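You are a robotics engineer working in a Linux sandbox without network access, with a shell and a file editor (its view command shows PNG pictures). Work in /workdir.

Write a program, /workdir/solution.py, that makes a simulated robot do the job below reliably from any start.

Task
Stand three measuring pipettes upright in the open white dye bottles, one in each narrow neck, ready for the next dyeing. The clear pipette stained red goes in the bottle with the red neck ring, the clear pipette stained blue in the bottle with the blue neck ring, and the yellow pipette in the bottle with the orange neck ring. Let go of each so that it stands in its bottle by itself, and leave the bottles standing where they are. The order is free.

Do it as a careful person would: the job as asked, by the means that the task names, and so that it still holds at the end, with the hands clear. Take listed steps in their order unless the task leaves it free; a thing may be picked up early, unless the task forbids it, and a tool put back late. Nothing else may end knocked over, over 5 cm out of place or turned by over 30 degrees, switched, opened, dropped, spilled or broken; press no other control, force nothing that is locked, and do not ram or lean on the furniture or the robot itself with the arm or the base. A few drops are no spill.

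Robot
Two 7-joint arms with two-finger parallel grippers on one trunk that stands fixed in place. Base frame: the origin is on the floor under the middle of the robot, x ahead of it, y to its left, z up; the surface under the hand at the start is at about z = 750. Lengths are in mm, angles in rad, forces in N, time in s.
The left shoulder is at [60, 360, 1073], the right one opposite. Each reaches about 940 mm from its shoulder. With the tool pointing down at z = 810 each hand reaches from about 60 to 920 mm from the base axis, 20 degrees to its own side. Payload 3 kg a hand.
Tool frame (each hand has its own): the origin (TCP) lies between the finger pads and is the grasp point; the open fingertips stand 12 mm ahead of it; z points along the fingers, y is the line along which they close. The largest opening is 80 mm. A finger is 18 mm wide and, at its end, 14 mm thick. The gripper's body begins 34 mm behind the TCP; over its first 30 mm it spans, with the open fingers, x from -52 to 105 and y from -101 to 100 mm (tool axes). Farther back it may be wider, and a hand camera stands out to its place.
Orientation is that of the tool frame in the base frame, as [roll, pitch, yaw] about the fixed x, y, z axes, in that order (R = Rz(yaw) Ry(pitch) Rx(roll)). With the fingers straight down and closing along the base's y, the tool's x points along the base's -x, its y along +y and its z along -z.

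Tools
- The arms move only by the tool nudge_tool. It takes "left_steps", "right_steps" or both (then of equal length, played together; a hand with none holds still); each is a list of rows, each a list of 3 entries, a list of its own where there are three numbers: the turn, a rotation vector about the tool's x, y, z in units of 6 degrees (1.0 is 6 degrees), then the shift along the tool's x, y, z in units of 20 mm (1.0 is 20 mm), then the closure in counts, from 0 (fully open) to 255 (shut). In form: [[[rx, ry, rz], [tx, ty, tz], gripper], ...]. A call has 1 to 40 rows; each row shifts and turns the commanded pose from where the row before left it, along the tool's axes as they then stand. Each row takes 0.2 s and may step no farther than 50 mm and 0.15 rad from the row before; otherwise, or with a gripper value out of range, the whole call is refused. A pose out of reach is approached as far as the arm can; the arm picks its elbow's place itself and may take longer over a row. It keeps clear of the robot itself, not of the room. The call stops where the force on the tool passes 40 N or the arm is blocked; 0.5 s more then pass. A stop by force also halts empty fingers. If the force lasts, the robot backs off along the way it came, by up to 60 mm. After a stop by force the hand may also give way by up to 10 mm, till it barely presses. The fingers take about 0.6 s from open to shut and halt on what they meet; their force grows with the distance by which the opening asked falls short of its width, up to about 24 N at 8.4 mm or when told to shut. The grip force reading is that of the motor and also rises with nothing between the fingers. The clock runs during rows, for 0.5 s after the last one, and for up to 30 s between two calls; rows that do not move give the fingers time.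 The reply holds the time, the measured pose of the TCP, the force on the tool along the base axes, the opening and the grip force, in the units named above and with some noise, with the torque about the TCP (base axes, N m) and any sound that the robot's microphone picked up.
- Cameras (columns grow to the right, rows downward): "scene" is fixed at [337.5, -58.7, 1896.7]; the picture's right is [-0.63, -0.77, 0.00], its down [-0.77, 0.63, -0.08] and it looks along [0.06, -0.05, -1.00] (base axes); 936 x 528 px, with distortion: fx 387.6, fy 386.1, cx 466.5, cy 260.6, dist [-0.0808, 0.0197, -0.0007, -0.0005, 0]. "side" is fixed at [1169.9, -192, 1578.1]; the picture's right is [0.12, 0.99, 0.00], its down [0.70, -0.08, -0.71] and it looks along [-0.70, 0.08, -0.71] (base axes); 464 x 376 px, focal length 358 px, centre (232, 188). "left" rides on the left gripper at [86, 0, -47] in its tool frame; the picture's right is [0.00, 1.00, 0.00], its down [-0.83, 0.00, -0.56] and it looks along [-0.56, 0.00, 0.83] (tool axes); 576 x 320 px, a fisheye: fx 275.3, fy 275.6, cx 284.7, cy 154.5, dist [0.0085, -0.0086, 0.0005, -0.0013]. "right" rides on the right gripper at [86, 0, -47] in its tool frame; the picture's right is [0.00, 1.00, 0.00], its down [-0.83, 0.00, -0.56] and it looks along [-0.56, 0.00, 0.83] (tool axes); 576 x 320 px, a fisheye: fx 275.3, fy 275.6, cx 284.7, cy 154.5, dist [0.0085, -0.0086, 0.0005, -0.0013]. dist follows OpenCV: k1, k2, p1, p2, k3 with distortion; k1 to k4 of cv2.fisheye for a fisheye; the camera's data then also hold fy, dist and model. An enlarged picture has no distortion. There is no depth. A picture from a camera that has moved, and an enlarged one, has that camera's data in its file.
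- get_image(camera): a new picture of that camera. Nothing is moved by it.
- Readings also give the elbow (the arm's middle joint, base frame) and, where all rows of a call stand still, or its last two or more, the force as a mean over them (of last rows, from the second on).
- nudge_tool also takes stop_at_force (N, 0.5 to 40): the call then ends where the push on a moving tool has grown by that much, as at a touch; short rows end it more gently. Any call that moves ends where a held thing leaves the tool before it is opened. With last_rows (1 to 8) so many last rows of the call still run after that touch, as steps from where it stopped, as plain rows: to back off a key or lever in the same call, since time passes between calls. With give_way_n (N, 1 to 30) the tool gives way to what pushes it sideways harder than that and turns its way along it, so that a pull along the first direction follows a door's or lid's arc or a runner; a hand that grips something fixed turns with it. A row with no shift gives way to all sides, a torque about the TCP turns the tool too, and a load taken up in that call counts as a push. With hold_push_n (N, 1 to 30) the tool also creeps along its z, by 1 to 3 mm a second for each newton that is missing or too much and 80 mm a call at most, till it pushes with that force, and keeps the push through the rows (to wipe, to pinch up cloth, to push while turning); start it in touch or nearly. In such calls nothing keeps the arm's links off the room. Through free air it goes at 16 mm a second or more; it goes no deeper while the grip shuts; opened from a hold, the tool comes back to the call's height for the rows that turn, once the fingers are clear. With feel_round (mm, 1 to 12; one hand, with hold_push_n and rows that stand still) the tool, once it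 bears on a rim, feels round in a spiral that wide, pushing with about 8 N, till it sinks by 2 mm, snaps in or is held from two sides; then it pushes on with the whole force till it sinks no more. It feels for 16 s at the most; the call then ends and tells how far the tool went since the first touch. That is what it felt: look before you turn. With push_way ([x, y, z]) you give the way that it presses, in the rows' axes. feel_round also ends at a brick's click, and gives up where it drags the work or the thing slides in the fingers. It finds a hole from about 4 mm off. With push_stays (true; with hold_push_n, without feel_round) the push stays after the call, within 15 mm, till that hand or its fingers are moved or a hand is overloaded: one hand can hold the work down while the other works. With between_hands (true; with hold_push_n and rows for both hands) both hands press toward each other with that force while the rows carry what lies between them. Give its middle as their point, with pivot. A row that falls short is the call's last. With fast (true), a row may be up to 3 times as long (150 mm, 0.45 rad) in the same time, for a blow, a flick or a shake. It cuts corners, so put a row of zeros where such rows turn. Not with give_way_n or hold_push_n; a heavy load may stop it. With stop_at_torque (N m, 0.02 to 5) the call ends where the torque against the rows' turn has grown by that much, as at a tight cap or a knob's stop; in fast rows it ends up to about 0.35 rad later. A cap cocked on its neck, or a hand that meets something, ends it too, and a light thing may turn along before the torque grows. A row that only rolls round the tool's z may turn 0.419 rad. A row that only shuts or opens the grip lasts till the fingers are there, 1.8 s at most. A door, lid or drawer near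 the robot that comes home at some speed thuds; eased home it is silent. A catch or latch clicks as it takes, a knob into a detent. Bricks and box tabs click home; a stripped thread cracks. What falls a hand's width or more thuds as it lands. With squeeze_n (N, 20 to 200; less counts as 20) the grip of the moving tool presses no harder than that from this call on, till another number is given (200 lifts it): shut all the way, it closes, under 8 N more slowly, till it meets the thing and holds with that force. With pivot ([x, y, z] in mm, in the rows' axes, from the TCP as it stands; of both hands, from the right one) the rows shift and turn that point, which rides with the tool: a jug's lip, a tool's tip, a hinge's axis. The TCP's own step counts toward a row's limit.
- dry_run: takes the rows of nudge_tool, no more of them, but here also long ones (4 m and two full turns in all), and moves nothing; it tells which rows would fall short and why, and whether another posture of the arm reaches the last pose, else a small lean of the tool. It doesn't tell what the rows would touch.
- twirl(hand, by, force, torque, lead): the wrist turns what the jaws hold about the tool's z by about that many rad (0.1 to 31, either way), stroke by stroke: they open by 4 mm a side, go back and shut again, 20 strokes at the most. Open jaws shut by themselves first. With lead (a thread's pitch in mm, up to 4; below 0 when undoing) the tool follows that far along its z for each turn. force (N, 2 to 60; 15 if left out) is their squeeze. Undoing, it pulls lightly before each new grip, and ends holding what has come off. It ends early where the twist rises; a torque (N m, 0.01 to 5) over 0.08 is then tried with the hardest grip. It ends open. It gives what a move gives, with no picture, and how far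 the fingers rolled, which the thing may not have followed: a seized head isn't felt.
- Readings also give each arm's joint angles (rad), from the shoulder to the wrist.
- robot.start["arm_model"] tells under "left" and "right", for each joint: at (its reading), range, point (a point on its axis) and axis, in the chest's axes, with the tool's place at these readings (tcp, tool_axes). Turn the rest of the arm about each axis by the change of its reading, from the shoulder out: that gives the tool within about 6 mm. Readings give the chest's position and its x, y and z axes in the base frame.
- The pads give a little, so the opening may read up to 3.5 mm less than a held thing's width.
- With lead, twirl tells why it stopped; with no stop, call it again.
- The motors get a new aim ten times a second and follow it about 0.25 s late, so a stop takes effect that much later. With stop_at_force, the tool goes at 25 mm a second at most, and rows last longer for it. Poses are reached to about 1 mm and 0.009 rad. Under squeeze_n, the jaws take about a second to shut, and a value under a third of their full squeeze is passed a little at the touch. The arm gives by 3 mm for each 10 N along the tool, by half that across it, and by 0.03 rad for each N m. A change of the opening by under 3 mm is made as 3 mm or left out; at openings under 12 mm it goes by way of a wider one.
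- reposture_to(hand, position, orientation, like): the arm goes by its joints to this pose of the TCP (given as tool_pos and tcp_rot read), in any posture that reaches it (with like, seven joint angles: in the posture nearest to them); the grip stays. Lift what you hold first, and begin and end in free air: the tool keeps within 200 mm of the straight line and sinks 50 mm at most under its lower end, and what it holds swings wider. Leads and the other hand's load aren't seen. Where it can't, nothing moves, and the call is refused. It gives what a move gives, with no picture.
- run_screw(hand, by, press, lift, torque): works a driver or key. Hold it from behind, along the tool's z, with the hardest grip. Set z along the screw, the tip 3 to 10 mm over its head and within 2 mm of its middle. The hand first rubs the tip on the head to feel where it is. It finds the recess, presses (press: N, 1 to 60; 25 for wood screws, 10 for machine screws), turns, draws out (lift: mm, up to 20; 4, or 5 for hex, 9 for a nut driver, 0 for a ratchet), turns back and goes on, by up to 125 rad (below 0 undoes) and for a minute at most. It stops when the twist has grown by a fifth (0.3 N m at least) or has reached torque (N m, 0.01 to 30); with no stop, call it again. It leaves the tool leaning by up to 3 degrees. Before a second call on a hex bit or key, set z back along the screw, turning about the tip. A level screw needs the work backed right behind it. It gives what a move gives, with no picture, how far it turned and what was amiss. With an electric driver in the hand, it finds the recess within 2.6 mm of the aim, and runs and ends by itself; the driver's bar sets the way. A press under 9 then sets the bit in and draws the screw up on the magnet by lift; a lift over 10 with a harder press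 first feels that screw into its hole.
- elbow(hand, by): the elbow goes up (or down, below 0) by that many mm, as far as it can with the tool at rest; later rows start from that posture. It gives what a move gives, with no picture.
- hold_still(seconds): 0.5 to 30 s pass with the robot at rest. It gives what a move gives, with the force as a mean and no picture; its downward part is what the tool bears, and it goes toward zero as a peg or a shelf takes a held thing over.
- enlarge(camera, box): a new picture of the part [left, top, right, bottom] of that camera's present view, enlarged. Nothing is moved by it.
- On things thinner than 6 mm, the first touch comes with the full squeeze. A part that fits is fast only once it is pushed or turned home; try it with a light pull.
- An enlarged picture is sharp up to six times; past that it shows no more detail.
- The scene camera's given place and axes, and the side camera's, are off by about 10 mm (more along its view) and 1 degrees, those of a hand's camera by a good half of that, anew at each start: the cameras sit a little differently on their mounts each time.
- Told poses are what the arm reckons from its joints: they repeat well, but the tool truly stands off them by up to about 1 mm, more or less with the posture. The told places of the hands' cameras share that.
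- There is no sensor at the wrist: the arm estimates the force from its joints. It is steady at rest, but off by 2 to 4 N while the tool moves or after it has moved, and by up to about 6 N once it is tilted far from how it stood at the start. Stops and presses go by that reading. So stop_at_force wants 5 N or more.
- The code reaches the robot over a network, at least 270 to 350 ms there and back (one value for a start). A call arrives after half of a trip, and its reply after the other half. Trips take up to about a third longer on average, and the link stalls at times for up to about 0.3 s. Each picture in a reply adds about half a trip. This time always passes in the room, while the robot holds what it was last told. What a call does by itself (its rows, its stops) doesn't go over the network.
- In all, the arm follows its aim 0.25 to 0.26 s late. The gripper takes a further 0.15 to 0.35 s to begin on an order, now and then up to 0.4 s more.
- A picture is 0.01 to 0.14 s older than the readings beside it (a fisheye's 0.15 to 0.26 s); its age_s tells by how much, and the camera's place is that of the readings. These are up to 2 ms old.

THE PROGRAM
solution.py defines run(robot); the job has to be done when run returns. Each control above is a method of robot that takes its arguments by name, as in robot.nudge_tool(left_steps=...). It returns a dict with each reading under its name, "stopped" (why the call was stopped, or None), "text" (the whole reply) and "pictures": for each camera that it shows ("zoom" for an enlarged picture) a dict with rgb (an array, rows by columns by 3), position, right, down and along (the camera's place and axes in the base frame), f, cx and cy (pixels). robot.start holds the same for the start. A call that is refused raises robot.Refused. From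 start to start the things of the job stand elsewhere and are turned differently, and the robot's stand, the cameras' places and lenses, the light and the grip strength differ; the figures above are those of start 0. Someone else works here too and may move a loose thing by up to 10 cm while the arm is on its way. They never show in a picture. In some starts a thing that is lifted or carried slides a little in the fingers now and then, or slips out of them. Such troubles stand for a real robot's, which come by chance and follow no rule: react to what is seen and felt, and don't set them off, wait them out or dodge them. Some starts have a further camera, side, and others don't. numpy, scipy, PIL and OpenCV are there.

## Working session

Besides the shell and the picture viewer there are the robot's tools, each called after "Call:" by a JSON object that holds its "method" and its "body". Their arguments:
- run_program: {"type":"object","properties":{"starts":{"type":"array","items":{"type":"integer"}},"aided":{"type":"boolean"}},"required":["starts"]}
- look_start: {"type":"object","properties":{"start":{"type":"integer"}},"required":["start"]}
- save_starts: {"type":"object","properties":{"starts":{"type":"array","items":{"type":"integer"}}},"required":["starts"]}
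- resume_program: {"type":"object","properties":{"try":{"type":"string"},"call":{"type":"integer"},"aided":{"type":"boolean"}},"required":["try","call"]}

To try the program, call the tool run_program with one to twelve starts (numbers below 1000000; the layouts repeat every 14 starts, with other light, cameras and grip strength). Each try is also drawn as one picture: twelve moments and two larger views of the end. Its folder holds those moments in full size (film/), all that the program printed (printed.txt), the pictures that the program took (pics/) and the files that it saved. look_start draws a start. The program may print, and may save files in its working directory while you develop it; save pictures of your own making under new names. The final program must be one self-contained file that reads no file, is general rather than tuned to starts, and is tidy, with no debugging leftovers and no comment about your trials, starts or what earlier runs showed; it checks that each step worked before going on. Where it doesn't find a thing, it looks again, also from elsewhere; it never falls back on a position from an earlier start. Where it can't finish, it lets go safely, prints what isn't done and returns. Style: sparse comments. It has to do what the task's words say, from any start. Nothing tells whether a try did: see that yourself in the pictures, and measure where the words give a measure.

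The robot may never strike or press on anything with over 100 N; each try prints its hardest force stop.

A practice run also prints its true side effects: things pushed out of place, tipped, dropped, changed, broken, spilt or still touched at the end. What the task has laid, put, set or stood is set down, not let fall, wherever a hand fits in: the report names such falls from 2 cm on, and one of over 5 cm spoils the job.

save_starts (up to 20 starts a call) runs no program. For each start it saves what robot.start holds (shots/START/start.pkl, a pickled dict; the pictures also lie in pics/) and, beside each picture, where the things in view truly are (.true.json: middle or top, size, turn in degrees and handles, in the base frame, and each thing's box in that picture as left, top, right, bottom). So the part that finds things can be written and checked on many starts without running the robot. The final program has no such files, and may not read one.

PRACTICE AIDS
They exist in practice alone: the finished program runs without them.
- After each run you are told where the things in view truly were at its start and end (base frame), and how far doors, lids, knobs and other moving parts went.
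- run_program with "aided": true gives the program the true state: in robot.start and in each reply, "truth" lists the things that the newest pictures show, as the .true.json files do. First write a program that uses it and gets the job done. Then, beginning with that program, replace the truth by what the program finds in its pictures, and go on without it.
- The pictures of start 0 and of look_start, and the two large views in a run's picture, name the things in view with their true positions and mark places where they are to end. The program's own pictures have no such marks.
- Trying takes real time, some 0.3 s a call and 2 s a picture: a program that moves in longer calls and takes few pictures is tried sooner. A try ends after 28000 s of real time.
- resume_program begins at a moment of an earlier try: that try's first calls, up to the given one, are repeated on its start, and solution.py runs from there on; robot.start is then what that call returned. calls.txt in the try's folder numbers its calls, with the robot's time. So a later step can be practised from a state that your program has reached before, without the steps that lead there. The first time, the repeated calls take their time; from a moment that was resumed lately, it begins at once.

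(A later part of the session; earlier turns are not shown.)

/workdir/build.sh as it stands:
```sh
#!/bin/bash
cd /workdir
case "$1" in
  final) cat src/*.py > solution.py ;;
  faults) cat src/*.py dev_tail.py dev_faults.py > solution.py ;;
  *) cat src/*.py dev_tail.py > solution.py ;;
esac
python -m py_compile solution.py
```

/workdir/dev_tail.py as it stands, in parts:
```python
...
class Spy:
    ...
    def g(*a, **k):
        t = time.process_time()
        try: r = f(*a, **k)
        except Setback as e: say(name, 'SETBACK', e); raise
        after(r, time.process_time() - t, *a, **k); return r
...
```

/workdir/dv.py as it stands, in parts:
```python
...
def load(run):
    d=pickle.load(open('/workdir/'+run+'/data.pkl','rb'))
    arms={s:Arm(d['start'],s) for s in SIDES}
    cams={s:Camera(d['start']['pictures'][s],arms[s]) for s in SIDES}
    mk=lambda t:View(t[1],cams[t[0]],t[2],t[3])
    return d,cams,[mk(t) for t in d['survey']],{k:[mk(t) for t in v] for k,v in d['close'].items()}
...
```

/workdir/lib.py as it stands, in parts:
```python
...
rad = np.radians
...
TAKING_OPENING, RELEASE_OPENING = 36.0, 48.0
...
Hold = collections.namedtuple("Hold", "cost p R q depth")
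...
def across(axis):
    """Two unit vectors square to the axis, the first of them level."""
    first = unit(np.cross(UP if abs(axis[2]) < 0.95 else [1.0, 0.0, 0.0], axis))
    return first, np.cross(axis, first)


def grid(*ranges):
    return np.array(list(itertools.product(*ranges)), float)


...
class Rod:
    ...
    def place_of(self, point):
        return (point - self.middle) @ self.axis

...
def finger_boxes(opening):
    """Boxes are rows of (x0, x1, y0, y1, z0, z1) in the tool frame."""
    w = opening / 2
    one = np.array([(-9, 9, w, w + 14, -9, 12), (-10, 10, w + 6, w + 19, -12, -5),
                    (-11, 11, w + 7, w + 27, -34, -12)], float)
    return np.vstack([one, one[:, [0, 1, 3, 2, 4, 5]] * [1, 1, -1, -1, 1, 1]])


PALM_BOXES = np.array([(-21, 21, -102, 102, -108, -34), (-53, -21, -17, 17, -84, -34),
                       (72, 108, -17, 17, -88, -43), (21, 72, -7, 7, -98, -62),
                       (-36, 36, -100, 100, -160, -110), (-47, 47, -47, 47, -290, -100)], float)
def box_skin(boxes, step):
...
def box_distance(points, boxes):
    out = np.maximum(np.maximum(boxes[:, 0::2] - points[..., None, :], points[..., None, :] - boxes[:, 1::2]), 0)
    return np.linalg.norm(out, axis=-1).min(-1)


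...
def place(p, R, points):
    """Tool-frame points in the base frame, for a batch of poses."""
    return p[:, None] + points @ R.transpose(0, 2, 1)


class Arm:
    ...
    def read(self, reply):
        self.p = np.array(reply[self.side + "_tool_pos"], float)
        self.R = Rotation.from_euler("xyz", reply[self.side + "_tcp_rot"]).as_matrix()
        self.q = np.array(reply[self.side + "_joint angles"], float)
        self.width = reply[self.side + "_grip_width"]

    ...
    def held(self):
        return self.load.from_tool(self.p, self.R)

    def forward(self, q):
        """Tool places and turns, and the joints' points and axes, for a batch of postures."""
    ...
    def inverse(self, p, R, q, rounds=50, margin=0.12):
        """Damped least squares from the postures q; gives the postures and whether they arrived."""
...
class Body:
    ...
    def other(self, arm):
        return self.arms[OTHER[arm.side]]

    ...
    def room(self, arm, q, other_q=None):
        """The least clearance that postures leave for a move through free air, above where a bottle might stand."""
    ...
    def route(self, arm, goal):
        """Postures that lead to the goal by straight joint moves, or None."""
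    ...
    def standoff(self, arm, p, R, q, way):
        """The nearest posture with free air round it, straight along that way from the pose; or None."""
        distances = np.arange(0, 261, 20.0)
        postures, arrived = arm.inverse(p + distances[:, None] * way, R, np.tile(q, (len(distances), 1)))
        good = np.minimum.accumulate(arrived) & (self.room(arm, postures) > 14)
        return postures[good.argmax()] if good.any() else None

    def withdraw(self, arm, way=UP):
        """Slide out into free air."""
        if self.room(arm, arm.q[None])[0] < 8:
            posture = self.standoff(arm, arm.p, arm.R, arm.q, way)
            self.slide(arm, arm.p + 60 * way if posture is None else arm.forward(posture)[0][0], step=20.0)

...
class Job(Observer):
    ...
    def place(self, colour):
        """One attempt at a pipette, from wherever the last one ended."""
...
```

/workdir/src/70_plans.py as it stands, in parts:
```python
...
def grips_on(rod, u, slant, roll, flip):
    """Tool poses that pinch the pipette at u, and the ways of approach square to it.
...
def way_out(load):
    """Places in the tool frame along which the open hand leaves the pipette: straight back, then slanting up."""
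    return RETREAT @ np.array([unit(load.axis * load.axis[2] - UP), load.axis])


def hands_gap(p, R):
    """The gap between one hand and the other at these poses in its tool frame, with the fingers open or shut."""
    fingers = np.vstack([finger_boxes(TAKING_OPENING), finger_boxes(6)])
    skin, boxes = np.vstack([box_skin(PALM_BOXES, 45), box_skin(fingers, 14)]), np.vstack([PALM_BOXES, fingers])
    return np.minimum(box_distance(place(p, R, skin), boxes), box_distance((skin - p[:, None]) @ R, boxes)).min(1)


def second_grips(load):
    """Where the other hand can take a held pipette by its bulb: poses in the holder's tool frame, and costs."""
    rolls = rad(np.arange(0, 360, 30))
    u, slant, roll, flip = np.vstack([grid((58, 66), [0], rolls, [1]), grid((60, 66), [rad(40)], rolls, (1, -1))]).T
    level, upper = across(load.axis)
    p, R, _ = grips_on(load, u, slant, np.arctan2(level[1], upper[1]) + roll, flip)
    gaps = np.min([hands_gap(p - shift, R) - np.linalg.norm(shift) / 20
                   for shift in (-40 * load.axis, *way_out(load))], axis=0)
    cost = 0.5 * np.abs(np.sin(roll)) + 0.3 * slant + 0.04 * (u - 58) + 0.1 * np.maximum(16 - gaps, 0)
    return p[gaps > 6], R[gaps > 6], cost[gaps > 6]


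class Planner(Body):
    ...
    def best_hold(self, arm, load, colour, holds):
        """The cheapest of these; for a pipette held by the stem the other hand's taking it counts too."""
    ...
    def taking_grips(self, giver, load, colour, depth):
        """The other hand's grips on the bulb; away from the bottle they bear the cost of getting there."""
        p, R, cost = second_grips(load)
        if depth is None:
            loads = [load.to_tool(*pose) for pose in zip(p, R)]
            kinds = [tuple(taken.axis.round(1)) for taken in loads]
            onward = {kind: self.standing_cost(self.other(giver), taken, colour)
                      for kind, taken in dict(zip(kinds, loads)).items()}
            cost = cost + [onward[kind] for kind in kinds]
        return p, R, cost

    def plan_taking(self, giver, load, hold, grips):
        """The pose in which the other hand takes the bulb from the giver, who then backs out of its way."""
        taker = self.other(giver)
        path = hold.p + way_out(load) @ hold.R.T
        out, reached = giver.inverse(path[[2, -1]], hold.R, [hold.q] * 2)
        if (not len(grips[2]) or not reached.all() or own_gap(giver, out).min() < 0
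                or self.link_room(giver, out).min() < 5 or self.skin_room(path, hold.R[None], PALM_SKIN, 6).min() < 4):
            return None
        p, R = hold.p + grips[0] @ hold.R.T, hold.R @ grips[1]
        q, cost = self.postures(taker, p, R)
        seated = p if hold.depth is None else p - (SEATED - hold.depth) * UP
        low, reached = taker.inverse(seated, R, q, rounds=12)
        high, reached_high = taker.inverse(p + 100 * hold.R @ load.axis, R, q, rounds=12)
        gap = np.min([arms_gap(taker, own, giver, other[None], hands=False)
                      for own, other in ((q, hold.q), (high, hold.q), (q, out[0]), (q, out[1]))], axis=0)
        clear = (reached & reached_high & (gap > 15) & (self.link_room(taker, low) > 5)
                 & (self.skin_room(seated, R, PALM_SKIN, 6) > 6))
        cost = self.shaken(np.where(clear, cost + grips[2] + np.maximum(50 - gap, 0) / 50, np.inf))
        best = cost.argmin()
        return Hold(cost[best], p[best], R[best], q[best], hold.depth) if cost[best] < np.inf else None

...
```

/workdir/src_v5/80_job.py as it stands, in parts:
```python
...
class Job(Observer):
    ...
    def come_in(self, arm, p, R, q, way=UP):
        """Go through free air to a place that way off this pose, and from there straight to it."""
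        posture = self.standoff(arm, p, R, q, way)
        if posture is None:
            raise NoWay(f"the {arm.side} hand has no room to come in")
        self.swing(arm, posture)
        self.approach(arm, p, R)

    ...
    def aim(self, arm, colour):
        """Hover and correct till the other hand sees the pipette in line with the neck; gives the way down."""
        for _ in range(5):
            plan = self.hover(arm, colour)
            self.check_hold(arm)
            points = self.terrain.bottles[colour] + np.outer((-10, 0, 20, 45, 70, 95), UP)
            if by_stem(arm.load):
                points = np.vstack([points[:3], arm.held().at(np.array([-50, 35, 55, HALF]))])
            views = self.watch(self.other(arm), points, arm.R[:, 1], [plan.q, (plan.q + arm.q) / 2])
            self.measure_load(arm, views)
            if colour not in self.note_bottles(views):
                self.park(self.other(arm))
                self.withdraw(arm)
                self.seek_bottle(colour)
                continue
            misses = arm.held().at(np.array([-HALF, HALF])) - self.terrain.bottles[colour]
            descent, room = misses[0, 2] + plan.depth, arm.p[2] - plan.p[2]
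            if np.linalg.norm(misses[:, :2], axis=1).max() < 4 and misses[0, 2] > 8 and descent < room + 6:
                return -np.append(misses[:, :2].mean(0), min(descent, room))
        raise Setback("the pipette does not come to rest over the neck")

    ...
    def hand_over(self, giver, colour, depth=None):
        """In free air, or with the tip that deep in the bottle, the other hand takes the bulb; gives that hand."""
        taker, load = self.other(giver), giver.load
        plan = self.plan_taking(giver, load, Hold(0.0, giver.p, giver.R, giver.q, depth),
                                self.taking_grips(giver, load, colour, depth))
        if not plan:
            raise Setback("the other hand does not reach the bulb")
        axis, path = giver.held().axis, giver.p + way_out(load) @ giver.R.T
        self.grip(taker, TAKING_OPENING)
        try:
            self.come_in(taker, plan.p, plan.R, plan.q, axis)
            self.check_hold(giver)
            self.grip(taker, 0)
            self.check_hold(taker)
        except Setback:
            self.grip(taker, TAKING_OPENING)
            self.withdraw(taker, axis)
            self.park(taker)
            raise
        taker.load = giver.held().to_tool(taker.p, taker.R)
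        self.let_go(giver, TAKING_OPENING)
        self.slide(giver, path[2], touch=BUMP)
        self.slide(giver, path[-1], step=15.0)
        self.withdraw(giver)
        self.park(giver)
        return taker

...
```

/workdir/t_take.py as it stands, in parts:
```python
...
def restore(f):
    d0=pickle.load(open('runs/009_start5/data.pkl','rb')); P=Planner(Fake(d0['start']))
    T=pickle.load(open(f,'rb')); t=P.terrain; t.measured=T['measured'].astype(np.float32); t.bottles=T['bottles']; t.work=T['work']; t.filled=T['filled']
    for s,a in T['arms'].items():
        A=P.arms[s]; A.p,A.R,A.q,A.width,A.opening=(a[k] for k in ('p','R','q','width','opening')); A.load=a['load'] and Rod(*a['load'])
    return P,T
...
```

```bash
cd /workdir && export OMP_NUM_THREADS=1 OPENBLAS_NUM_THREADS=1 && cat > t_take4.py <<'E'
from t_take import *
rolls = rad(np.arange(0, 360, 30))
for f in ('030_start374/state_104_over','030_start377/state_108_over','030_start379/state_111_over','030_start365/state_099_over'):
    f=glob.glob('runs/'+f[:19]+'*over.pkl'); f=[x for x in sorted(f) if pickle.load(open(x,'rb'))['colour']=='red'][0]
    P,T=restore(f); load=P.arms[T['giver']].load; print(f,'u=%.0f'%load.place_of(np.zeros(3)),load.axis)
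    for uu in (60,66):
      for sh in (0,4,6):
        row=[]
        for sl in (20,30,40,50,60,75):
            u, slant, roll, flip = grid([uu],[rad(sl)],rolls,(1,-1)).T
            level, upper = across(load.axis)
            p, R, inward = grips_on(load, u, slant, np.arctan2(level[1], upper[1]) + roll, flip)
            p=p-sh*inward
            G = np.array([hands_gap(p - shift, R) - np.linalg.norm(shift) / 20 for shift in (-40 * load.axis, *way_out(load))])
            gaps=G.min(0); b=gaps.argmax()
            row.append('%d: %4.1f (n=%d k=%d)'%(sl,gaps[b],(gaps>6).sum(),G[:,b].argmin()))
        print('  ',uu,sh,' | '.join(row))
E
python t_take4.py
```

```text
runs/030_start374/state_096_hover.pkl u=-8 [-0.87  0.   -0.5 ]
   60 0 20:  3.6 (n=0 k=1) | 30:  1.7 (n=0 k=1) | 40:  1.7 (n=0 k=1) | 50:  3.0 (n=0 k=1) | 60:  3.8 (n=0 k=1) | 75:  4.1 (n=0 k=1)
   60 4 20:  7.3 (n=2 k=1) | 30:  5.5 (n=0 k=1) | 40:  4.9 (n=0 k=1) | 50:  6.0 (n=2 k=1) | 60:  7.2 (n=2 k=1) | 75:  7.9 (n=2 k=1)
   60 6 20:  9.2 (n=2 k=1) | 30:  7.5 (n=2 k=1) | 40:  6.9 (n=2 k=1) | 50:  7.6 (n=2 k=1) | 60:  9.0 (n=2 k=1) | 75:  9.8 (n=2 k=1)
   66 0 20:  4.0 (n=0 k=1) | 30:  5.2 (n=0 k=1) | 40:  6.3 (n=2 k=1) | 50:  6.8 (n=2 k=1) | 60:  6.8 (n=2 k=1) | 75:  5.6 (n=0 k=1)
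   66 4 20:  7.3 (n=2 k=1) | 30:  7.5 (n=2 k=1) | 40:  8.9 (n=2 k=1) | 50:  9.9 (n=2 k=1) | 60: 10.2 (n=2 k=1) | 75:  9.5 (n=2 k=1)
   66 6 20:  9.2 (n=2 k=1) | 30:  9.1 (n=2 k=1) | 40: 10.2 (n=2 k=1) | 50: 11.4 (n=2 k=1) | 60: 12.0 (n=2 k=1) | 75: 11.4 (n=2 k=1)
runs/030_start377/state_098_hover.pkl u=12 [-0.83  0.   -0.56]
   60 0 20:  4.0 (n=0 k=1) | 30:  6.3 (n=2 k=1) | 40:  6.6 (n=2 k=1) | 50:  4.9 (n=0 k=1) | 60:  3.5 (n=0 k=1) | 75:  2.2 (n=0 k=1)
   60 4 20:  8.0 (n=2 k=1) | 30:  9.8 (n=2 k=1) | 40:  9.9 (n=2 k=1) | 50:  8.2 (n=2 k=1) | 60:  6.8 (n=2 k=1) | 75:  5.5 (n=0 k=1)
   60 6 20: 10.0 (n=2 k=1) | 30: 11.5 (n=2 k=1) | 40: 11.6 (n=2 k=1) | 50:  9.8 (n=2 k=1) | 60:  8.4 (n=2 k=1) | 75:  7.1 (n=2 k=1)
   66 0 20:  2.6 (n=0 k=1) | 30:  4.1 (n=0 k=1) | 40:  3.3 (n=0 k=1) | 50:  1.5 (n=0 k=1) | 60:  0.1 (n=0 k=1) | 75:  0.0 (n=0 k=1)
   66 4 20:  6.6 (n=2 k=1) | 30:  7.8 (n=2 k=1) | 40:  6.6 (n=2 k=1) | 50:  4.8 (n=0 k=1) | 60:  3.4 (n=0 k=1) | 75:  2.1 (n=0 k=1)
   66 6 20:  8.6 (n=2 k=1) | 30:  9.5 (n=2 k=1) | 40:  8.2 (n=2 k=1) | 50:  6.5 (n=2 k=1) | 60:  5.1 (n=0 k=1) | 75:  3.8 (n=0 k=1)
runs/030_start379/state_102_hover.pkl u=12 [-0.83 -0.   -0.56]
   60 0 20:  4.0 (n=0 k=1) | 30:  6.3 (n=2 k=1) | 40:  6.6 (n=2 k=1) | 50:  4.9 (n=0 k=1) | 60:  3.5 (n=0 k=1) | 75:  2.2 (n=0 k=1)
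   60 4 20:  8.0 (n=2 k=1) | 30:  9.8 (n=2 k=1) | 40:  9.9 (n=2 k=1) | 50:  8.2 (n=2 k=1) | 60:  6.8 (n=2 k=1) | 75:  5.5 (n=0 k=1)
   60 6 20: 10.0 (n=2 k=1) | 30: 11.5 (n=2 k=1) | 40: 11.6 (n=2 k=1) | 50:  9.9 (n=2 k=1) | 60:  8.5 (n=2 k=1) | 75:  7.1 (n=2 k=1)
   66 0 20:  2.7 (n=0 k=1) | 30:  4.1 (n=0 k=1) | 40:  3.3 (n=0 k=1) | 50:  1.5 (n=0 k=1) | 60:  0.1 (n=0 k=1) | 75:  0.0 (n=0 k=1)
   66 4 20:  6.6 (n=2 k=1) | 30:  7.8 (n=2 k=1) | 40:  6.6 (n=2 k=1) | 50:  4.8 (n=0 k=1) | 60:  3.4 (n=0 k=1) | 75:  2.1 (n=0 k=1)
   66 6 20:  8.6 (n=2 k=1) | 30:  9.5 (n=2 k=1) | 40:  8.2 (n=2 k=1) | 50:  6.5 (n=2 k=1) | 60:  5.1 (n=0 k=1) | 75:  3.8 (n=0 k=1)
runs/030_start365/state_091_hover.pkl u=-8 [-0.87 -0.   -0.5 ]
   60 0 20:  3.5 (n=0 k=1) | 30:  1.6 (n=0 k=1) | 40:  1.6 (n=0 k=1) | 50:  2.9 (n=0 k=1) | 60:  3.7 (n=0 k=1) | 75:  4.0 (n=0 k=1)
   60 4 20:  7.3 (n=2 k=1) | 30:  5.4 (n=0 k=1) | 40:  4.9 (n=0 k=1) | 50:  6.0 (n=0 k=1) | 60:  7.1 (n=2 k=1) | 75:  7.8 (n=2 k=1)
   60 6 20:  9.1 (n=2 k=1) | 30:  7.4 (n=2 k=1) | 40:  6.8 (n=2 k=1) | 50:  7.5 (n=2 k=1) | 60:  8.9 (n=2 k=1) | 75:  9.8 (n=2 k=1)
   66 0 20:  3.9 (n=0 k=1) | 30:  5.2 (n=0 k=1) | 40:  6.2 (n=2 k=1) | 50:  6.7 (n=2 k=1) | 60:  6.7 (n=2 k=1) | 75:  5.5 (n=0 k=1)
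   66 4 20:  7.2 (n=2 k=1) | 30:  7.5 (n=2 k=1) | 40:  8.8 (n=2 k=1) | 50:  9.8 (n=2 k=1) | 60: 10.1 (n=2 k=1) | 75:  9.4 (n=2 k=1)
   66 6 20:  9.1 (n=2 k=1) | 30:  9.0 (n=2 k=1) | 40: 10.1 (n=2 k=1) | 50: 11.3 (n=2 k=1) | 60: 11.9 (n=2 k=1) | 75: 11.3 (n=2 k=1)
```

```bash
cd /workdir && export OMP_NUM_THREADS=1 OPENBLAS_NUM_THREADS=1 && F=$(ls runs/026_*/terr_*.pkl runs/029_*/terr_*.pkl runs/030_*/terr_*.pkl) && echo $F > /tmp/F && python t_plan.py $F > /tmp/before.txt; python - <<'E'
p='src/70_plans.py'; s=open(p).read()
def rep(old,new):
    global s
    assert s.count(old)==1,old; s=s.replace(old,new)
rep('def second_grips(load):','def second_grips(load, least_gap):')
rep('''    p, R, _ = grips_on(load, u, slant, np.arctan2(level[1], upper[1]) + roll, flip)
''','''    p, R, inward = grips_on(load, u, slant, np.arctan2(level[1], upper[1]) + roll, flip)
    p -= 7 * np.sin(slant)[:, None] * inward
''')
rep('    return p[gaps > 6], R[gaps > 6], cost[gaps > 6]\n','    return [part[gaps > least_gap] for part in (p, R, cost)]\n')
rep('''        """The other hand's grips on the bulb; away from the bottle they bear the cost of getting there."""
        p, R, cost = second_grips(load)
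''','''        """The other hand's grips on the bulb; away from the bottle they bear the cost of getting there.

        A pipette that is not yet in the fingers may come to sit otherwise, so it needs more room."""
        p, R, cost = second_grips(load, 6 if load is giver.load else 9)
''')
open(p,'w').write(s)
p='src/80_job.py'; s=open(p).read()
rep('''            if np.linalg.norm(misses[:, :2], axis=1).max() < 4 and misses[0, 2] > 8 and descent < room + 6:
                return -np.append(misses[:, :2].mean(0), min(descent, room))
''','''            way = -np.append(misses[:, :2].mean(0), min(descent, room))
            in_line = np.linalg.norm(misses[:, :2], axis=1).max() < 4 and misses[0, 2] > 8 and descent < room + 6
            if in_line and self.best_hold(arm, arm.load, colour, [plan._replace(p=arm.p + way, R=arm.R)]):
                return way
''')
open(p,'w').write(s)
E
python t_plan.py $F > /tmp/after.txt; python - <<'E'
import re
for a,b in zip(open('/tmp/before.txt'),open('/tmp/after.txt')):
    k=lambda s:re.search(r'(left|right) u=\S+ a=\S+ flip=\S+',s)
    ka,kb=k(a),k(b)
    same=ka and kb and ka.group(0)==kb.group(0) and a.split('take')[-1][6:]==b.split('take')[-1][6:]
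    if not same: print(a[4:].strip()[:175]); print(' '*21,b[26:].strip()[:150])
E
wc -l /tmp/after.txt; python t_take.py runs/030_start374/state_104_over.pkl runs/030_start377/state_108_over.pkl runs/030_start379/state_111_over.pkl | cut -c1-150
```

```text
start309/terr_082.pkl red  1.0s right u=-18 a=60 flip=1 roll=-10 open=24 cost 2.59 off 10.5 | stand d=39 2.63 z=[-0.61  0.61 -0.5 ] | take 2.00 z=[ 0. -0. -1.]
                      red  1.0s right u=-18 a=60 flip=1 roll=-10 open=24 cost 2.59 off 10.5 | stand d=39 2.57 z=[-0.61  0.61 -0.5 ] | take 1.94 z=[ 0.45 -0.45 -0.77]
start313/terr_134.pkl blue 10.3s right u=-18 a=68 flip=1 roll=0 open=34 cost 0.00 off 3.1 | stand d=40 2.90 z=[-0.66  0.66 -0.37] | take 2.18 z=[ 0. -0. -1.]
                      blue 10.7s right u=-18 a=68 flip=1 roll=0 open=34 cost 0.00 off 3.1 | stand d=40 2.79 z=[-0.66  0.66 -0.37] | take 2.08 z=[ 0.45 -0.45 -0.77]
start318/terr_035.pkl yellow  0.9s left u=56 a=75 flip=-1 roll=3 open=34 cost 1.56 off 10.0 | stand d=110 0.33 z=[-0.84 -0.48 -0.26]
                      yellow  1.0s left u=56 a=75 flip=-1 roll=3 open=34 cost 1.56 off 10.0 | stand d=110 0.33 z=[-0.84 -0.48 -0.26]
start318/terr_082.pkl red  1.2s right u=-13 a=60 flip=1 roll=-10 open=24 cost 2.65 off 12.1 | stand d=40 2.68 z=[-0.61  0.61 -0.5 ] | take 2.11 z=[ 0. -0. -1.]
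                      red  1.2s right u=-13 a=60 flip=1 roll=-10 open=24 cost 2.65 off 12.1 | stand d=40 2.79 z=[-0.61  0.61 -0.5 ] | take 2.22 z=[ 0.45 -0.45 -0.77]
start318/terr_097.pkl red  1.9s right u=-18 a=60 flip=1 roll=-10 open=24 cost 2.48 off 10.2 | stand d=39 2.65 z=[-0.61  0.61 -0.5 ] | take 2.02 z=[ 0. -0. -1.]
                      red  2.1s right u=-18 a=60 flip=1 roll=-10 open=24 cost 2.48 off 10.2 | stand d=39 2.59 z=[-0.61  0.61 -0.5 ] | take 1.95 z=[ 0.45 -0.45 -0.77]
start319/terr_034.pkl yellow  0.8s left u=56 a=60 flip=1 roll=0 open=38 cost 2.41 off 8.5 | stand d=110 0.38 z=[-0.84  0.22 -0.5 ]
                      yellow  0.9s left u=56 a=60 flip=1 roll=0 open=38 cost 2.41 off 8.5 | stand d=110 0.38 z=[-0.84  0.22 -0.5 ]
start321/terr_035.pkl yellow  1.3s left u=56 a=75 flip=-1 roll=0 open=34 cost 1.41 off 7.4 | stand d=110 0.33 z=[-0.93 -0.25 -0.26]
                      yellow  1.6s left u=56 a=75 flip=-1 roll=0 open=34 cost 1.41 off 7.4 | stand d=110 0.33 z=[-0.93 -0.25 -0.26]
start321/terr_080.pkl red  2.5s right u=-13 a=60 flip=1 roll=-10 open=24 cost 2.80 off 11.7 | stand d=40 2.88 z=[-0.61  0.61 -0.5 ] | take 2.31 z=[ 0. -0. -1.]
                      red  2.8s right u=-13 a=60 flip=1 roll=-10 open=24 cost 2.80 off 11.7 | stand d=40 2.82 z=[-0.61  0.61 -0.5 ] | take 2.26 z=[ 0.45 -0.45 -0.77]
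start321/terr_095.pkl red  1.0s right u=-18 a=60 flip=1 roll=-10 open=24 cost 2.29 off 11.7 | stand d=39 2.55 z=[-0.61  0.61 -0.5 ] | take 1.92 z=[ 0. -0. -1.]
                      red  1.1s right u=-18 a=60 flip=1 roll=-10 open=24 cost 2.29 off 11.7 | stand d=39 2.54 z=[-0.61  0.61 -0.5 ] | take 1.91 z=[ 0.45 -0.45 -0.77]
start351/terr_035.pkl yellow  0.9s left u=56 a=75 flip=-1 roll=0 open=34 cost 1.33 off 7.5 | stand d=110 0.33 z=[-0.93 -0.25 -0.26]
                      yellow  1.0s left u=56 a=75 flip=-1 roll=0 open=34 cost 1.33 off 7.5 | stand d=110 0.33 z=[-0.93 -0.25 -0.26]
start364/terr_035.pkl yellow  1.0s right u=56 a=60 flip=1 roll=0 open=34 cost 0.94 off 8.6 | stand d=110 0.50 z=[-0.84  0.22 -0.5 ]
                      yellow  1.1s right u=56 a=60 flip=1 roll=0 open=34 cost 0.94 off 8.6 | stand d=110 0.50 z=[-0.84  0.22 -0.5 ]
start364/terr_129.pkl blue 14.0s right u=-28 a=68 flip=1 roll=0 open=34 cost 0.00 off 1.9 | stand d=30 3.09 z=[-0.8   0.46 -0.37] | take 1.71 z=[ 0.32 -0.56 -0.77]
                      blue 12.5s right u=-18 a=68 flip=1 roll=0 open=34 cost 0.00 off 2.8 | stand d=40 2.78 z=[-0.8   0.46 -0.37] | take 2.16 z=[ 0.32 -0.56 -0.77]
start365/terr_034.pkl yellow  0.9s left u=56 a=75 flip=-1 roll=0 open=34 cost 1.29 off 7.6 | stand d=110 0.33 z=[-0.93 -0.25 -0.26]
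                      yellow  1.0s left u=56 a=75 flip=-1 roll=0 open=34 cost 1.29 off 7.6 | stand d=110 0.33 z=[-0.93 -0.25 -0.26]
start365/terr_077.pkl red  2.0s right u=-8 a=60 flip=1 roll=-10 open=24 cost 2.67 off 12.2 | stand d=40 2.67 z=[-0.61  0.61 -0.5 ] | take 2.10 z=[ 0.  0. -1.]
                      red  2.0s right u=-18 a=60 flip=1 roll=-10 open=24 cost 2.65 off 10.9 | stand d=39 2.56 z=[-0.61  0.61 -0.5 ] | take 1.92 z=[ 0.45 -0.45 -0.77]
start374/terr_035.pkl yellow  0.9s left u=56 a=75 flip=-1 roll=3 open=34 cost 1.52 off 9.8 | stand d=110 0.34 z=[-0.93 -0.25 -0.26]
                      yellow  1.0s left u=56 a=75 flip=-1 roll=3 open=34 cost 1.52 off 9.8 | stand d=110 0.34 z=[-0.93 -0.25 -0.26]
start374/terr_082.pkl red  2.1s right u=-8 a=60 flip=1 roll=-10 open=24 cost 2.39 off 12.3 | stand d=40 2.66 z=[-0.61  0.61 -0.5 ] | take 2.09 z=[ 0. -0. -1.]
                      red  2.2s right u=-18 a=60 flip=1 roll=-10 open=24 cost 2.25 off 12.2 | stand d=39 2.52 z=[-0.61  0.61 -0.5 ] | take 1.89 z=[ 0. -0. -1.]
start377/terr_035.pkl yellow  1.4s left u=56 a=75 flip=-1 roll=3 open=24 cost 1.90 off 9.2 | stand d=110 0.33 z=[-0.93 -0.25 -0.26]
                      yellow  1.5s left u=56 a=75 flip=-1 roll=3 open=24 cost 1.90 off 9.2 | stand d=110 0.33 z=[-0.93 -0.25 -0.26]
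start379/terr_035.pkl yellow  1.1s left u=56 a=75 flip=-1 roll=0 open=34 cost 1.39 off 7.4 | stand d=110 0.33 z=[-0.93 -0.25 -0.26]
                      yellow  1.2s left u=56 a=75 flip=-1 roll=0 open=34 cost 1.39 off 7.4 | stand d=110 0.33 z=[-0.93 -0.25 -0.26]
start379/terr_132.pkl red 22.2s left u=12 a=76 flip=1 roll=0 open=34 cost 0.67 off 6.5 | stand d=26 3.29 z=[-0.69 -0.69 -0.24] | take 1.26 z=[ 0.45  0.45 -0.77]
                      red 24.9s left u=12 a=60 flip=1 roll=0 open=34 cost 0.64 off 7.5 | stand d=37 2.91 z=[-0.43 -0.75 -0.5 ] | take 1.94 z=[ 0.32  0.56 -0.77]
start391/terr_035.pkl yellow  1.2s left u=56 a=75 flip=-1 roll=0 open=34 cost 1.37 off 7.7 | stand d=110 0.33 z=[-0.93 -0.25 -0.26]
                      yellow  1.3s left u=56 a=75 flip=-1 roll=0 open=34 cost 1.37 off 7.7 | stand d=110 0.33 z=[-0.93 -0.25 -0.26]
start393/terr_076.pkl red  1.9s right u=-13 a=60 flip=1 roll=-10 open=24 cost 2.94 off 12.4 | stand d=40 2.64 z=[-0.61  0.61 -0.5 ] | take 2.07 z=[ 0. -0. -1.]
                      red  2.0s right u=-13 a=60 flip=1 roll=-10 open=24 cost 2.94 off 12.4 | stand d=40 2.78 z=[-0.61  0.61 -0.5 ] | take 2.21 z=[ 0.45 -0.45 -0.77]
start402/terr_083.pkl red  5.1s right u=-8 a=64 flip=1 roll=-10 open=24 cost 2.53 off 10.1 | stand d=40 2.23 z=[-0.64  0.64 -0.44] | take 1.65 z=[-0. -0. -1.]
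                      red  5.6s right u=-8 a=64 flip=1 roll=-10 open=24 cost 2.53 off 10.1 | stand d=40 3.01 z=[-0.64  0.64 -0.44] | take 2.43 z=[ 0.45 -0.45 -0.77]
63 /tmp/after.txt
runs/030_start374/state_104_over.pkl red 40.25061932386018 u -1.4232555321609885 [ 0.41  0.65  0.16  1.72  0.96  1.3  -2.34]
  giver: grips 2 reached [ True  True] own [162.89 164.38] link [172.06 246.53] palm [ 77.13  58.87  42.56  74.11 132.19 149.77]
[[  0.66   1.77   1.     1.    63.52 187.51  30.23   0.44  -0.45  -0.77]
 [  0.78   1.77   1.     1.    30.66 187.26  30.23   0.44  -0.45  -0.77]]
  standing (np.float64(2.6027597135160603), np.float64(40.0))
runs/030_start377/state_108_over.pkl red 39.458173004876926 u 12.40783195801757 [ 0.12  0.31  0.12  2.2   0.96  1.23 -2.49]
  giver: grips 2 reached [ True  True] own [168.41 172.23] link [191.53 121.54] palm [ 20.3    6.11   5.73  63.04 116.6  127.69]
[[ 0.6   1.49  1.    1.   53.9  63.34 27.1   0.31  0.55 -0.78]
 [ 0.81  1.49  1.    1.   20.94 76.82 58.33  0.31  0.55 -0.78]]
  standing (np.float64(2.6812418460111256), np.float64(39.71721904985384))
runs/030_start379/state_111_over.pkl red 40.89534052425631 u 20.935586227819957 [ 0.13  0.29  0.11  2.2   0.96  1.24 -2.47]
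  giver: grips 2 reached [ True  True] own [168.18 171.97] link [199.94 120.54] palm [ 27.72  13.16  12.38  69.19 129.65  99.91]
[[ 0.59  1.7   1.    1.   51.16 87.53 31.22  0.3   0.54 -0.78]
 [ 0.84  1.7   1.    1.   15.83 78.91 64.49  0.3   0.54 -0.78]]
  standing (np.float64(2.476599963411162), np.float64(40.0))
```

```bash
cd /workdir && export OMP_NUM_THREADS=1 OPENBLAS_NUM_THREADS=1 && cat > t_gap.py <<'E'
from t_take import *
fingers = np.vstack([finger_boxes(TAKING_OPENING), finger_boxes(6)])
skin, boxes = np.vstack([box_skin(PALM_BOXES[:4], 4), box_skin(PALM_BOXES[4:], 8), box_skin(fingers, 3)]), np.vstack([PALM_BOXES, fingers])
def dense(p,R): return min(box_distance(place(p[None], R[None], skin), boxes).min(), box_distance((skin - p) @ R, boxes).min())
for f in sys.argv[1:]:
    P,T=restore(f); g=P.arms[T['giver']]; load=g.load
    pl=P.plan_taking(g,load,Hold(0,g.p,g.R,g.q,T['depth']),P.taking_grips(g,load,T['colour'],T['depth']))
    if not pl: print(f,'none'); continue
    p,R=g.R.T@(pl.p-g.p),g.R.T@pl.R
    S=[-80*load.axis,-40*load.axis,-20*load.axis,-10*load.axis,*way_out(load)[:1],way_out(load)[1]/2,*way_out(load)[1:4]]
    print(f[9:],T['colour'],'u=%.0f'%load.place_of(np.zeros(3)),pl.R[:,2],'coarse',np.array([hands_gap((p-s)[None],R[None])[0] for s in S]).round(),'dense',np.array([dense(p-s,R) for s in S]).round())
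E
python t_gap.py runs/029*/state_*_over.pkl runs/030*/state_*_over.pkl | cut -c1-210
```

```text
start351/state_100_over.pkl red u=19 [ 0.33  0.55 -0.77] coarse [44. 12.  3.  9. 15. 25. 35. 52. 72.] dense [44. 12.  3.  9. 15. 25. 35. 52. 72.]
start351/state_150_over.pkl blue u=-28 [-0.02  0.   -1.  ] coarse [92. 53. 34. 25. 15. 23. 33. 57. 66.] dense [92. 53. 34. 25. 15. 23. 33. 57. 66.]
start364/state_101_over.pkl red u=-17 [-0.02 -0.   -1.  ] coarse [85. 46. 28. 21. 16. 29. 41. 54. 60.] dense [85. 46. 28. 21. 16. 29. 41. 54. 60.]
start364/state_153_over.pkl blue u=-28 [ 0.32 -0.56 -0.77] coarse [91. 55. 37. 28. 19. 25. 32. 48. 74.] dense [91. 55. 37. 28. 19. 25. 32. 48. 74.]
start365/state_099_over.pkl red u=-8 [ 0. -0. -1.] coarse [65. 31. 13.  7.  7. 20. 26. 39. 49.] dense [65. 31. 13.  7.  7. 20. 26. 39. 49.]
start365/state_150_over.pkl blue u=-17 [-0.   -0.01 -1.  ] coarse [90. 51. 32. 22. 13. 22. 33. 56. 65.] dense [90. 51. 32. 22. 13. 22. 33. 56. 65.]
start374/state_104_over.pkl red u=-1 [ 0.44 -0.45 -0.77] coarse [64. 30. 14.  7.  6. 18. 30. 55. 77.] dense [64. 30. 14.  7.  6. 18. 30. 55. 77.]
start374/state_148_over.pkl red u=-8 [ 0. -0. -1.] coarse [77. 40. 25. 21. 21. 33. 39. 48. 62.] dense [77. 40. 25. 21. 21. 33. 39. 48. 62.]
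start374/state_199_over.pkl blue u=-27 [-0.02  0.01 -1.  ] coarse [90. 51. 32. 23. 13. 18. 28. 51. 61.] dense [90. 51. 32. 23. 13. 18. 28. 51. 61.]
start377/state_108_over.pkl red u=12 [ 0.31  0.55 -0.78] coarse [47. 15.  0.  3.  9. 19. 30. 52. 72.] dense [47. 15.  0.  3.  9. 19. 30. 52. 72.]
start377/state_152_over.pkl red u=14 [ 0.45  0.46 -0.77] coarse [50. 17.  2.  7. 12. 23. 34. 54. 70.] dense [50. 17.  2.  7. 12. 23. 34. 54. 70.]
start377/state_202_over.pkl blue u=-27 [ 0.01 -0.01 -1.  ] coarse [93. 54. 35. 25. 16. 24. 35. 59. 68.] dense [93. 54. 35. 25. 16. 24. 35. 59. 68.]
start378/state_106_over.pkl red u=-13 [ 0.    0.01 -1.  ] coarse [81. 42. 25. 18. 16. 28. 41. 50. 59.] dense [81. 42. 25. 18. 16. 28. 41. 50. 59.]
start378/state_160_over.pkl blue u=-16 [ 0.45 -0.46 -0.77] coarse [47. 21. 20. 20. 20. 33. 45. 59. 60.] dense [47. 21. 20. 20. 20. 33. 45. 59. 60.]
start379/state_111_over.pkl red u=21 [ 0.3   0.54 -0.78] coarse [44. 12.  0.  3.  9. 19. 30. 51. 71.] dense [44. 12.  0.  3.  9. 19. 30. 51. 71.]
start379/state_155_over.pkl red u=12 [ 0.46  0.46 -0.76] coarse [62. 31. 18. 18. 20. 29. 35. 51. 68.] dense [62. 31. 18. 18. 20. 29. 35. 51. 68.]
runs/030_start379/state_205_over.pkl none
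start379/state_219_over.pkl blue u=-27 [-0. -0. -1.] coarse [89. 51. 33. 23. 14. 20. 30. 54. 63.] dense [89. 51. 32. 23. 14. 20. 30. 54. 63.]
start379/state_237_over.pkl blue u=-27 [ 0. -0. -1.] coarse [89. 51. 32. 23. 13. 20. 30. 54. 63.] dense [89. 51. 32. 22. 13. 20. 30. 54. 63.]
start388/state_100_over.pkl red u=-23 [-0.   -0.01 -1.  ] coarse [85. 50. 33. 24. 15. 24. 35. 58. 56.] dense [85. 50. 33. 24. 15. 24. 35. 58. 56.]
start388/state_151_over.pkl blue u=-27 [-0.  0. -1.] coarse [58. 27. 24. 22. 18. 19. 25. 46. 68.] dense [58. 27. 24. 22. 18. 19. 25. 46. 68.]
start391/state_112_over.pkl red u=-8 [-0.01  0.01 -1.  ] coarse [70. 33. 17. 12. 12. 25. 31. 41. 54.] dense [70. 33. 17. 12. 12. 25. 31. 41. 54.]
start391/state_171_over.pkl blue u=-17 [-0.  0. -1.] coarse [92. 53. 34. 24. 15. 24. 35. 59. 66.] dense [92. 53. 34. 24. 15. 24. 35. 59. 66.]
start393/state_098_over.pkl red u=-12 [ 0.02 -0.02 -1.  ] coarse [70. 35. 17.  9.  7. 20. 31. 43. 50.] dense [70. 35. 17.  9.  7. 20. 31. 43. 50.]
start393/state_149_over.pkl blue u=-27 [ 0.01 -0.02 -1.  ] coarse [91. 54. 35. 27. 19. 30. 42. 61. 63.] dense [91. 54. 35. 27. 19. 30. 42. 61. 63.]
start402/state_105_over.pkl red u=-8 [-0.01  0.01 -1.  ] coarse [68. 32. 14.  9.  9. 21. 29. 40. 50.] dense [68. 32. 14.  9.  9. 21. 29. 40. 50.]
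start402/state_156_over.pkl blue u=-16 [ 0.55 -0.32 -0.77] coarse [87. 51. 36. 28. 21. 32. 44. 68. 78.] dense [87. 51. 36. 28. 21. 32. 44. 68. 78.]
```

```bash
cd /workdir && export OMP_NUM_THREADS=1 OPENBLAS_NUM_THREADS=1 && python - <<'E'
p='src/70_plans.py'; s=open(p).read()
def rep(old,new):
    global s
    assert s.count(old)==1,old; s=s.replace(old,new)
rep('''    gaps = np.min([hands_gap(p - shift, R) - np.linalg.norm(shift) / 20
                   for shift in (-40 * load.axis, *way_out(load))], axis=0)
''','''    gaps = np.min([hands_gap(p - shift, R) - np.linalg.norm(shift, axis=-1) / 20
                   for shift in (40 * R[:, :, 2], 18 * R[:, :, 2], *way_out(load))], axis=0)
''')
rep("taker.inverse(p + 100 * hold.R @ load.axis, R, q, rounds=12)","taker.inverse(p - 100 * R[:, :, 2], R, q, rounds=12)")
open(p,'w').write(s)
p='src/80_job.py'; s=open(p).read()
rep("        axis, path = giver.held().axis, giver.p + way_out(load) @ giver.R.T\n","        back, path = -plan.R[:, 2], giver.p + way_out(load) @ giver.R.T\n")
rep("self.come_in(taker, plan.p, plan.R, plan.q, axis)","self.come_in(taker, plan.p, plan.R, plan.q, back)")
rep("self.withdraw(taker, axis)","self.withdraw(taker, back)")
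open(p,'w').write(s)
s=open('t_gap.py').read()
s=s.replace("S=[-80*load.axis,-40*load.axis,-20*load.axis,-10*load.axis,","S=[80*R[:,2],40*R[:,2],30*R[:,2],20*R[:,2],10*R[:,2],").replace("'coarse',np.array([hands_gap((p-s)[None],R[None])[0] for s in S]).round(),","")
s=s.replace("    print(f[9:]","    tk=P.other(g); tk.opening=36; so=P.standoff(tk,pl.p,pl.R,pl.q,-pl.R[:,2]); d=so is not None and np.linalg.norm(tk.forward(so)[0][0]-pl.p).round()\n    print(f[9:],d,so is not None and P.route(tk,so) is not None")
open('t_gap.py','w').write(s)
E
python t_gap.py runs/029*/state_*_over.pkl runs/030*/state_*_over.pkl | cut -c1-210; cp /tmp/after.txt /tmp/before.txt; python t_plan.py $(cat /tmp/F) > /tmp/after.txt; python - <<'E'
import re
for a,b in zip(open('/tmp/before.txt'),open('/tmp/after.txt')):
    k=lambda s:re.search(r'(left|right) u=\S+ a=\S+ flip=\S+',s)
    ka,kb=k(a),k(b)
    same=ka and kb and ka.group(0)==kb.group(0) and ('take' not in a or a.split('take')[-1][6:]==b.split('take')[-1][6:])
    if not same: print(a[4:].strip()[:175]); print(' '*21,b[26:].strip()[:150])
E
```

```text
start351/state_100_over.pkl 60.0 True red u=19 [ 0.33  0.55 -0.77] dense [63. 27. 20. 17. 16. 15. 25. 35. 52. 72.]
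start351/state_150_over.pkl 80.0 True blue u=-28 [-0.02  0.   -1.  ] dense [92. 53. 44. 34. 25. 15. 23. 33. 57. 66.]
start364/state_101_over.pkl 80.0 True red u=-17 [-0.02 -0.   -1.  ] dense [85. 46. 37. 28. 21. 16. 29. 41. 54. 60.]
start364/state_153_over.pkl 60.0 True blue u=-28 [ 0.32 -0.56 -0.77] dense [98. 58. 48. 38. 28. 19. 25. 32. 48. 74.]
start365/state_099_over.pkl 80.0 True red u=-8 [ 0. -0. -1.] dense [65. 31. 22. 13.  7.  7. 20. 26. 39. 49.]
start365/state_150_over.pkl 60.0 True blue u=-17 [-0.   -0.01 -1.  ] dense [90. 51. 42. 32. 22. 13. 22. 33. 56. 65.]
start374/state_104_over.pkl 60.0 True red u=-1 [ 0.44 -0.45 -0.77] dense [79. 40. 30. 20. 11.  6. 18. 30. 55. 77.]
start374/state_148_over.pkl 80.0 True red u=-8 [ 0. -0. -1.] dense [77. 40. 32. 25. 21. 21. 33. 39. 48. 62.]
start374/state_199_over.pkl 80.0 True blue u=-27 [-0.02  0.01 -1.  ] dense [90. 51. 42. 32. 23. 13. 18. 28. 51. 61.]
start377/state_108_over.pkl 60.0 True red u=12 [ 0.31  0.55 -0.78] dense [65. 27. 18. 11. 10.  9. 19. 30. 52. 72.]
start377/state_152_over.pkl 60.0 True red u=14 [ 0.45  0.46 -0.77] dense [68. 30. 22. 16. 14. 12. 23. 34. 54. 70.]
start377/state_202_over.pkl 80.0 True blue u=-27 [ 0.01 -0.01 -1.  ] dense [93. 54. 44. 35. 25. 16. 24. 35. 59. 68.]
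start378/state_106_over.pkl 80.0 True red u=-13 [ 0.    0.01 -1.  ] dense [81. 42. 33. 25. 18. 16. 28. 41. 50. 59.]
start378/state_160_over.pkl 60.0 True blue u=-16 [ 0.45 -0.46 -0.77] dense [76. 46. 39. 33. 27. 20. 33. 45. 59. 60.]
start379/state_111_over.pkl 60.0 True red u=21 [ 0.3   0.54 -0.78] dense [59. 22. 16. 14. 14. 13. 23. 33. 49. 70.]
start379/state_155_over.pkl 60.0 True red u=12 [ 0.46  0.46 -0.76] dense [83. 46. 38. 30. 25. 20. 29. 35. 51. 68.]
runs/030_start379/state_205_over.pkl none
start379/state_219_over.pkl 80.0 True blue u=-27 [-0. -0. -1.] dense [89. 51. 42. 32. 23. 14. 20. 30. 54. 63.]
start379/state_237_over.pkl 80.0 True blue u=-27 [ 0. -0. -1.] dense [89. 51. 41. 32. 22. 13. 20. 30. 54. 63.]
start388/state_100_over.pkl 60.0 True red u=-23 [-0.   -0.01 -1.  ] dense [85. 50. 41. 33. 24. 15. 24. 35. 58. 56.]
start388/state_151_over.pkl 60.0 True blue u=-27 [-0.  0. -1.] dense [58. 27. 24. 24. 22. 18. 19. 25. 46. 68.]
start391/state_112_over.pkl 80.0 True red u=-8 [-0.01  0.01 -1.  ] dense [70. 33. 24. 17. 12. 12. 25. 31. 41. 54.]
start391/state_171_over.pkl 60.0 True blue u=-17 [-0.  0. -1.] dense [92. 53. 43. 34. 24. 15. 24. 35. 59. 66.]
start393/state_098_over.pkl 80.0 True red u=-12 [ 0.02 -0.02 -1.  ] dense [70. 35. 26. 17.  9.  7. 20. 31. 43. 50.]
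start393/state_149_over.pkl 80.0 True blue u=-27 [ 0.01 -0.02 -1.  ] dense [91. 54. 44. 35. 27. 19. 30. 42. 61. 63.]
start402/state_105_over.pkl 80.0 True red u=-8 [-0.01  0.01 -1.  ] dense [68. 32. 23. 14.  9.  9. 21. 29. 40. 50.]
start402/state_156_over.pkl 60.0 True blue u=-16 [ 0.55 -0.32 -0.77] dense [101.  61.  51.  41.  31.  21.  32.  44.  68.  78.]
start308/terr_127.pkl blue 10.0s right u=-18 a=76 flip=1 roll=0 open=34 cost 0.06 off 5.0 | stand d=33 2.62 z=[-0.84  0.49 -0.24] | take 1.43 z=[ 0.32 -0.56 -0.77]
                      blue  9.1s right u=-18 a=76 flip=-1 roll=0 open=34 cost 0.06 off 5.0 | stand d=40 1.96 z=[-0.84  0.49 -0.24] | take 1.67 z=[ 0.56 -0.32 -0.77]
start313/terr_134.pkl blue 10.7s right u=-18 a=68 flip=1 roll=0 open=34 cost 0.00 off 3.1 | stand d=40 2.79 z=[-0.66  0.66 -0.37] | take 2.08 z=[ 0.45 -0.45 -0.77]
                      blue 12.3s right u=-18 a=90 flip=-1 roll=0 open=34 cost 0.13 off 4.5 | stand d=40 2.62 z=[-0.87  0.5  -0.  ] | take 1.24 z=[ 0.64 -0.   -0.77]
start319/terr_125.pkl blue 11.9s right u=-18 a=90 flip=-1 roll=0 open=34 cost 0.00 off 1.7 | stand d=40 2.81 z=[-0.71  0.71 -0.  ] | take 1.36 z=[ 0.62 -0.17 -0.77]
                      blue 13.0s right u=-18 a=76 flip=-1 roll=0 open=34 cost 0.00 off 0.0 | stand d=40 2.14 z=[-0.84  0.49 -0.24] | take 1.75 z=[ 0.56 -0.32 -0.77]
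start321/terr_080.pkl red  2.8s right u=-13 a=60 flip=1 roll=-10 open=24 cost 2.80 off 11.7 | stand d=40 2.82 z=[-0.61  0.61 -0.5 ] | take 2.26 z=[ 0.45 -0.45 -0.77]
                      red  4.2s right u=-28 a=56 flip=1 roll=-10 open=24 cost 2.82 off 11.5 | stand d=29 3.04 z=[-0.59  0.59 -0.56] | take 1.62 z=[ 0. -0. -1.]
start364/terr_129.pkl blue 12.5s right u=-18 a=68 flip=1 roll=0 open=34 cost 0.00 off 2.8 | stand d=40 2.78 z=[-0.8   0.46 -0.37] | take 2.16 z=[ 0.32 -0.56 -0.77]
                      blue 10.9s right u=-18 a=68 flip=1 roll=0 open=34 cost 0.00 off 2.8 | stand d=40 2.45 z=[-0.8   0.46 -0.37] | take 1.83 z=[ 0.56 -0.32 -0.77]
start378/terr_134.pkl blue 13.3s right u=-18 a=90 flip=-1 roll=0 open=34 cost 0.00 off 2.8 | stand d=40 2.83 z=[-0.97  0.26 -0.  ] | take 1.53 z=[ 0.45 -0.45 -0.77]
                      blue  9.7s right u=-18 a=76 flip=-1 roll=0 open=34 cost 0.00 off 2.6 | stand d=40 2.00 z=[-0.84  0.49 -0.24] | take 1.71 z=[ 0.56 -0.32 -0.77]
start402/terr_083.pkl red  5.6s right u=-8 a=64 flip=1 roll=-10 open=24 cost 2.53 off 10.1 | stand d=40 3.01 z=[-0.64  0.64 -0.44] | take 2.43 z=[ 0.45 -0.45 -0.77]
                      red  5.9s right u=-8 a=64 flip=-1 roll=10 open=24 cost 2.53 off 10.1 | stand d=40 2.50 z=[-0.45  0.78 -0.44] | take 1.91 z=[ 0.32 -0.56 -0.77]
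```

```bash
cd /workdir && awk 'length>120 {print FILENAME": "FNR}' src/*.py; ./build.sh
```

```text
(no output)
```

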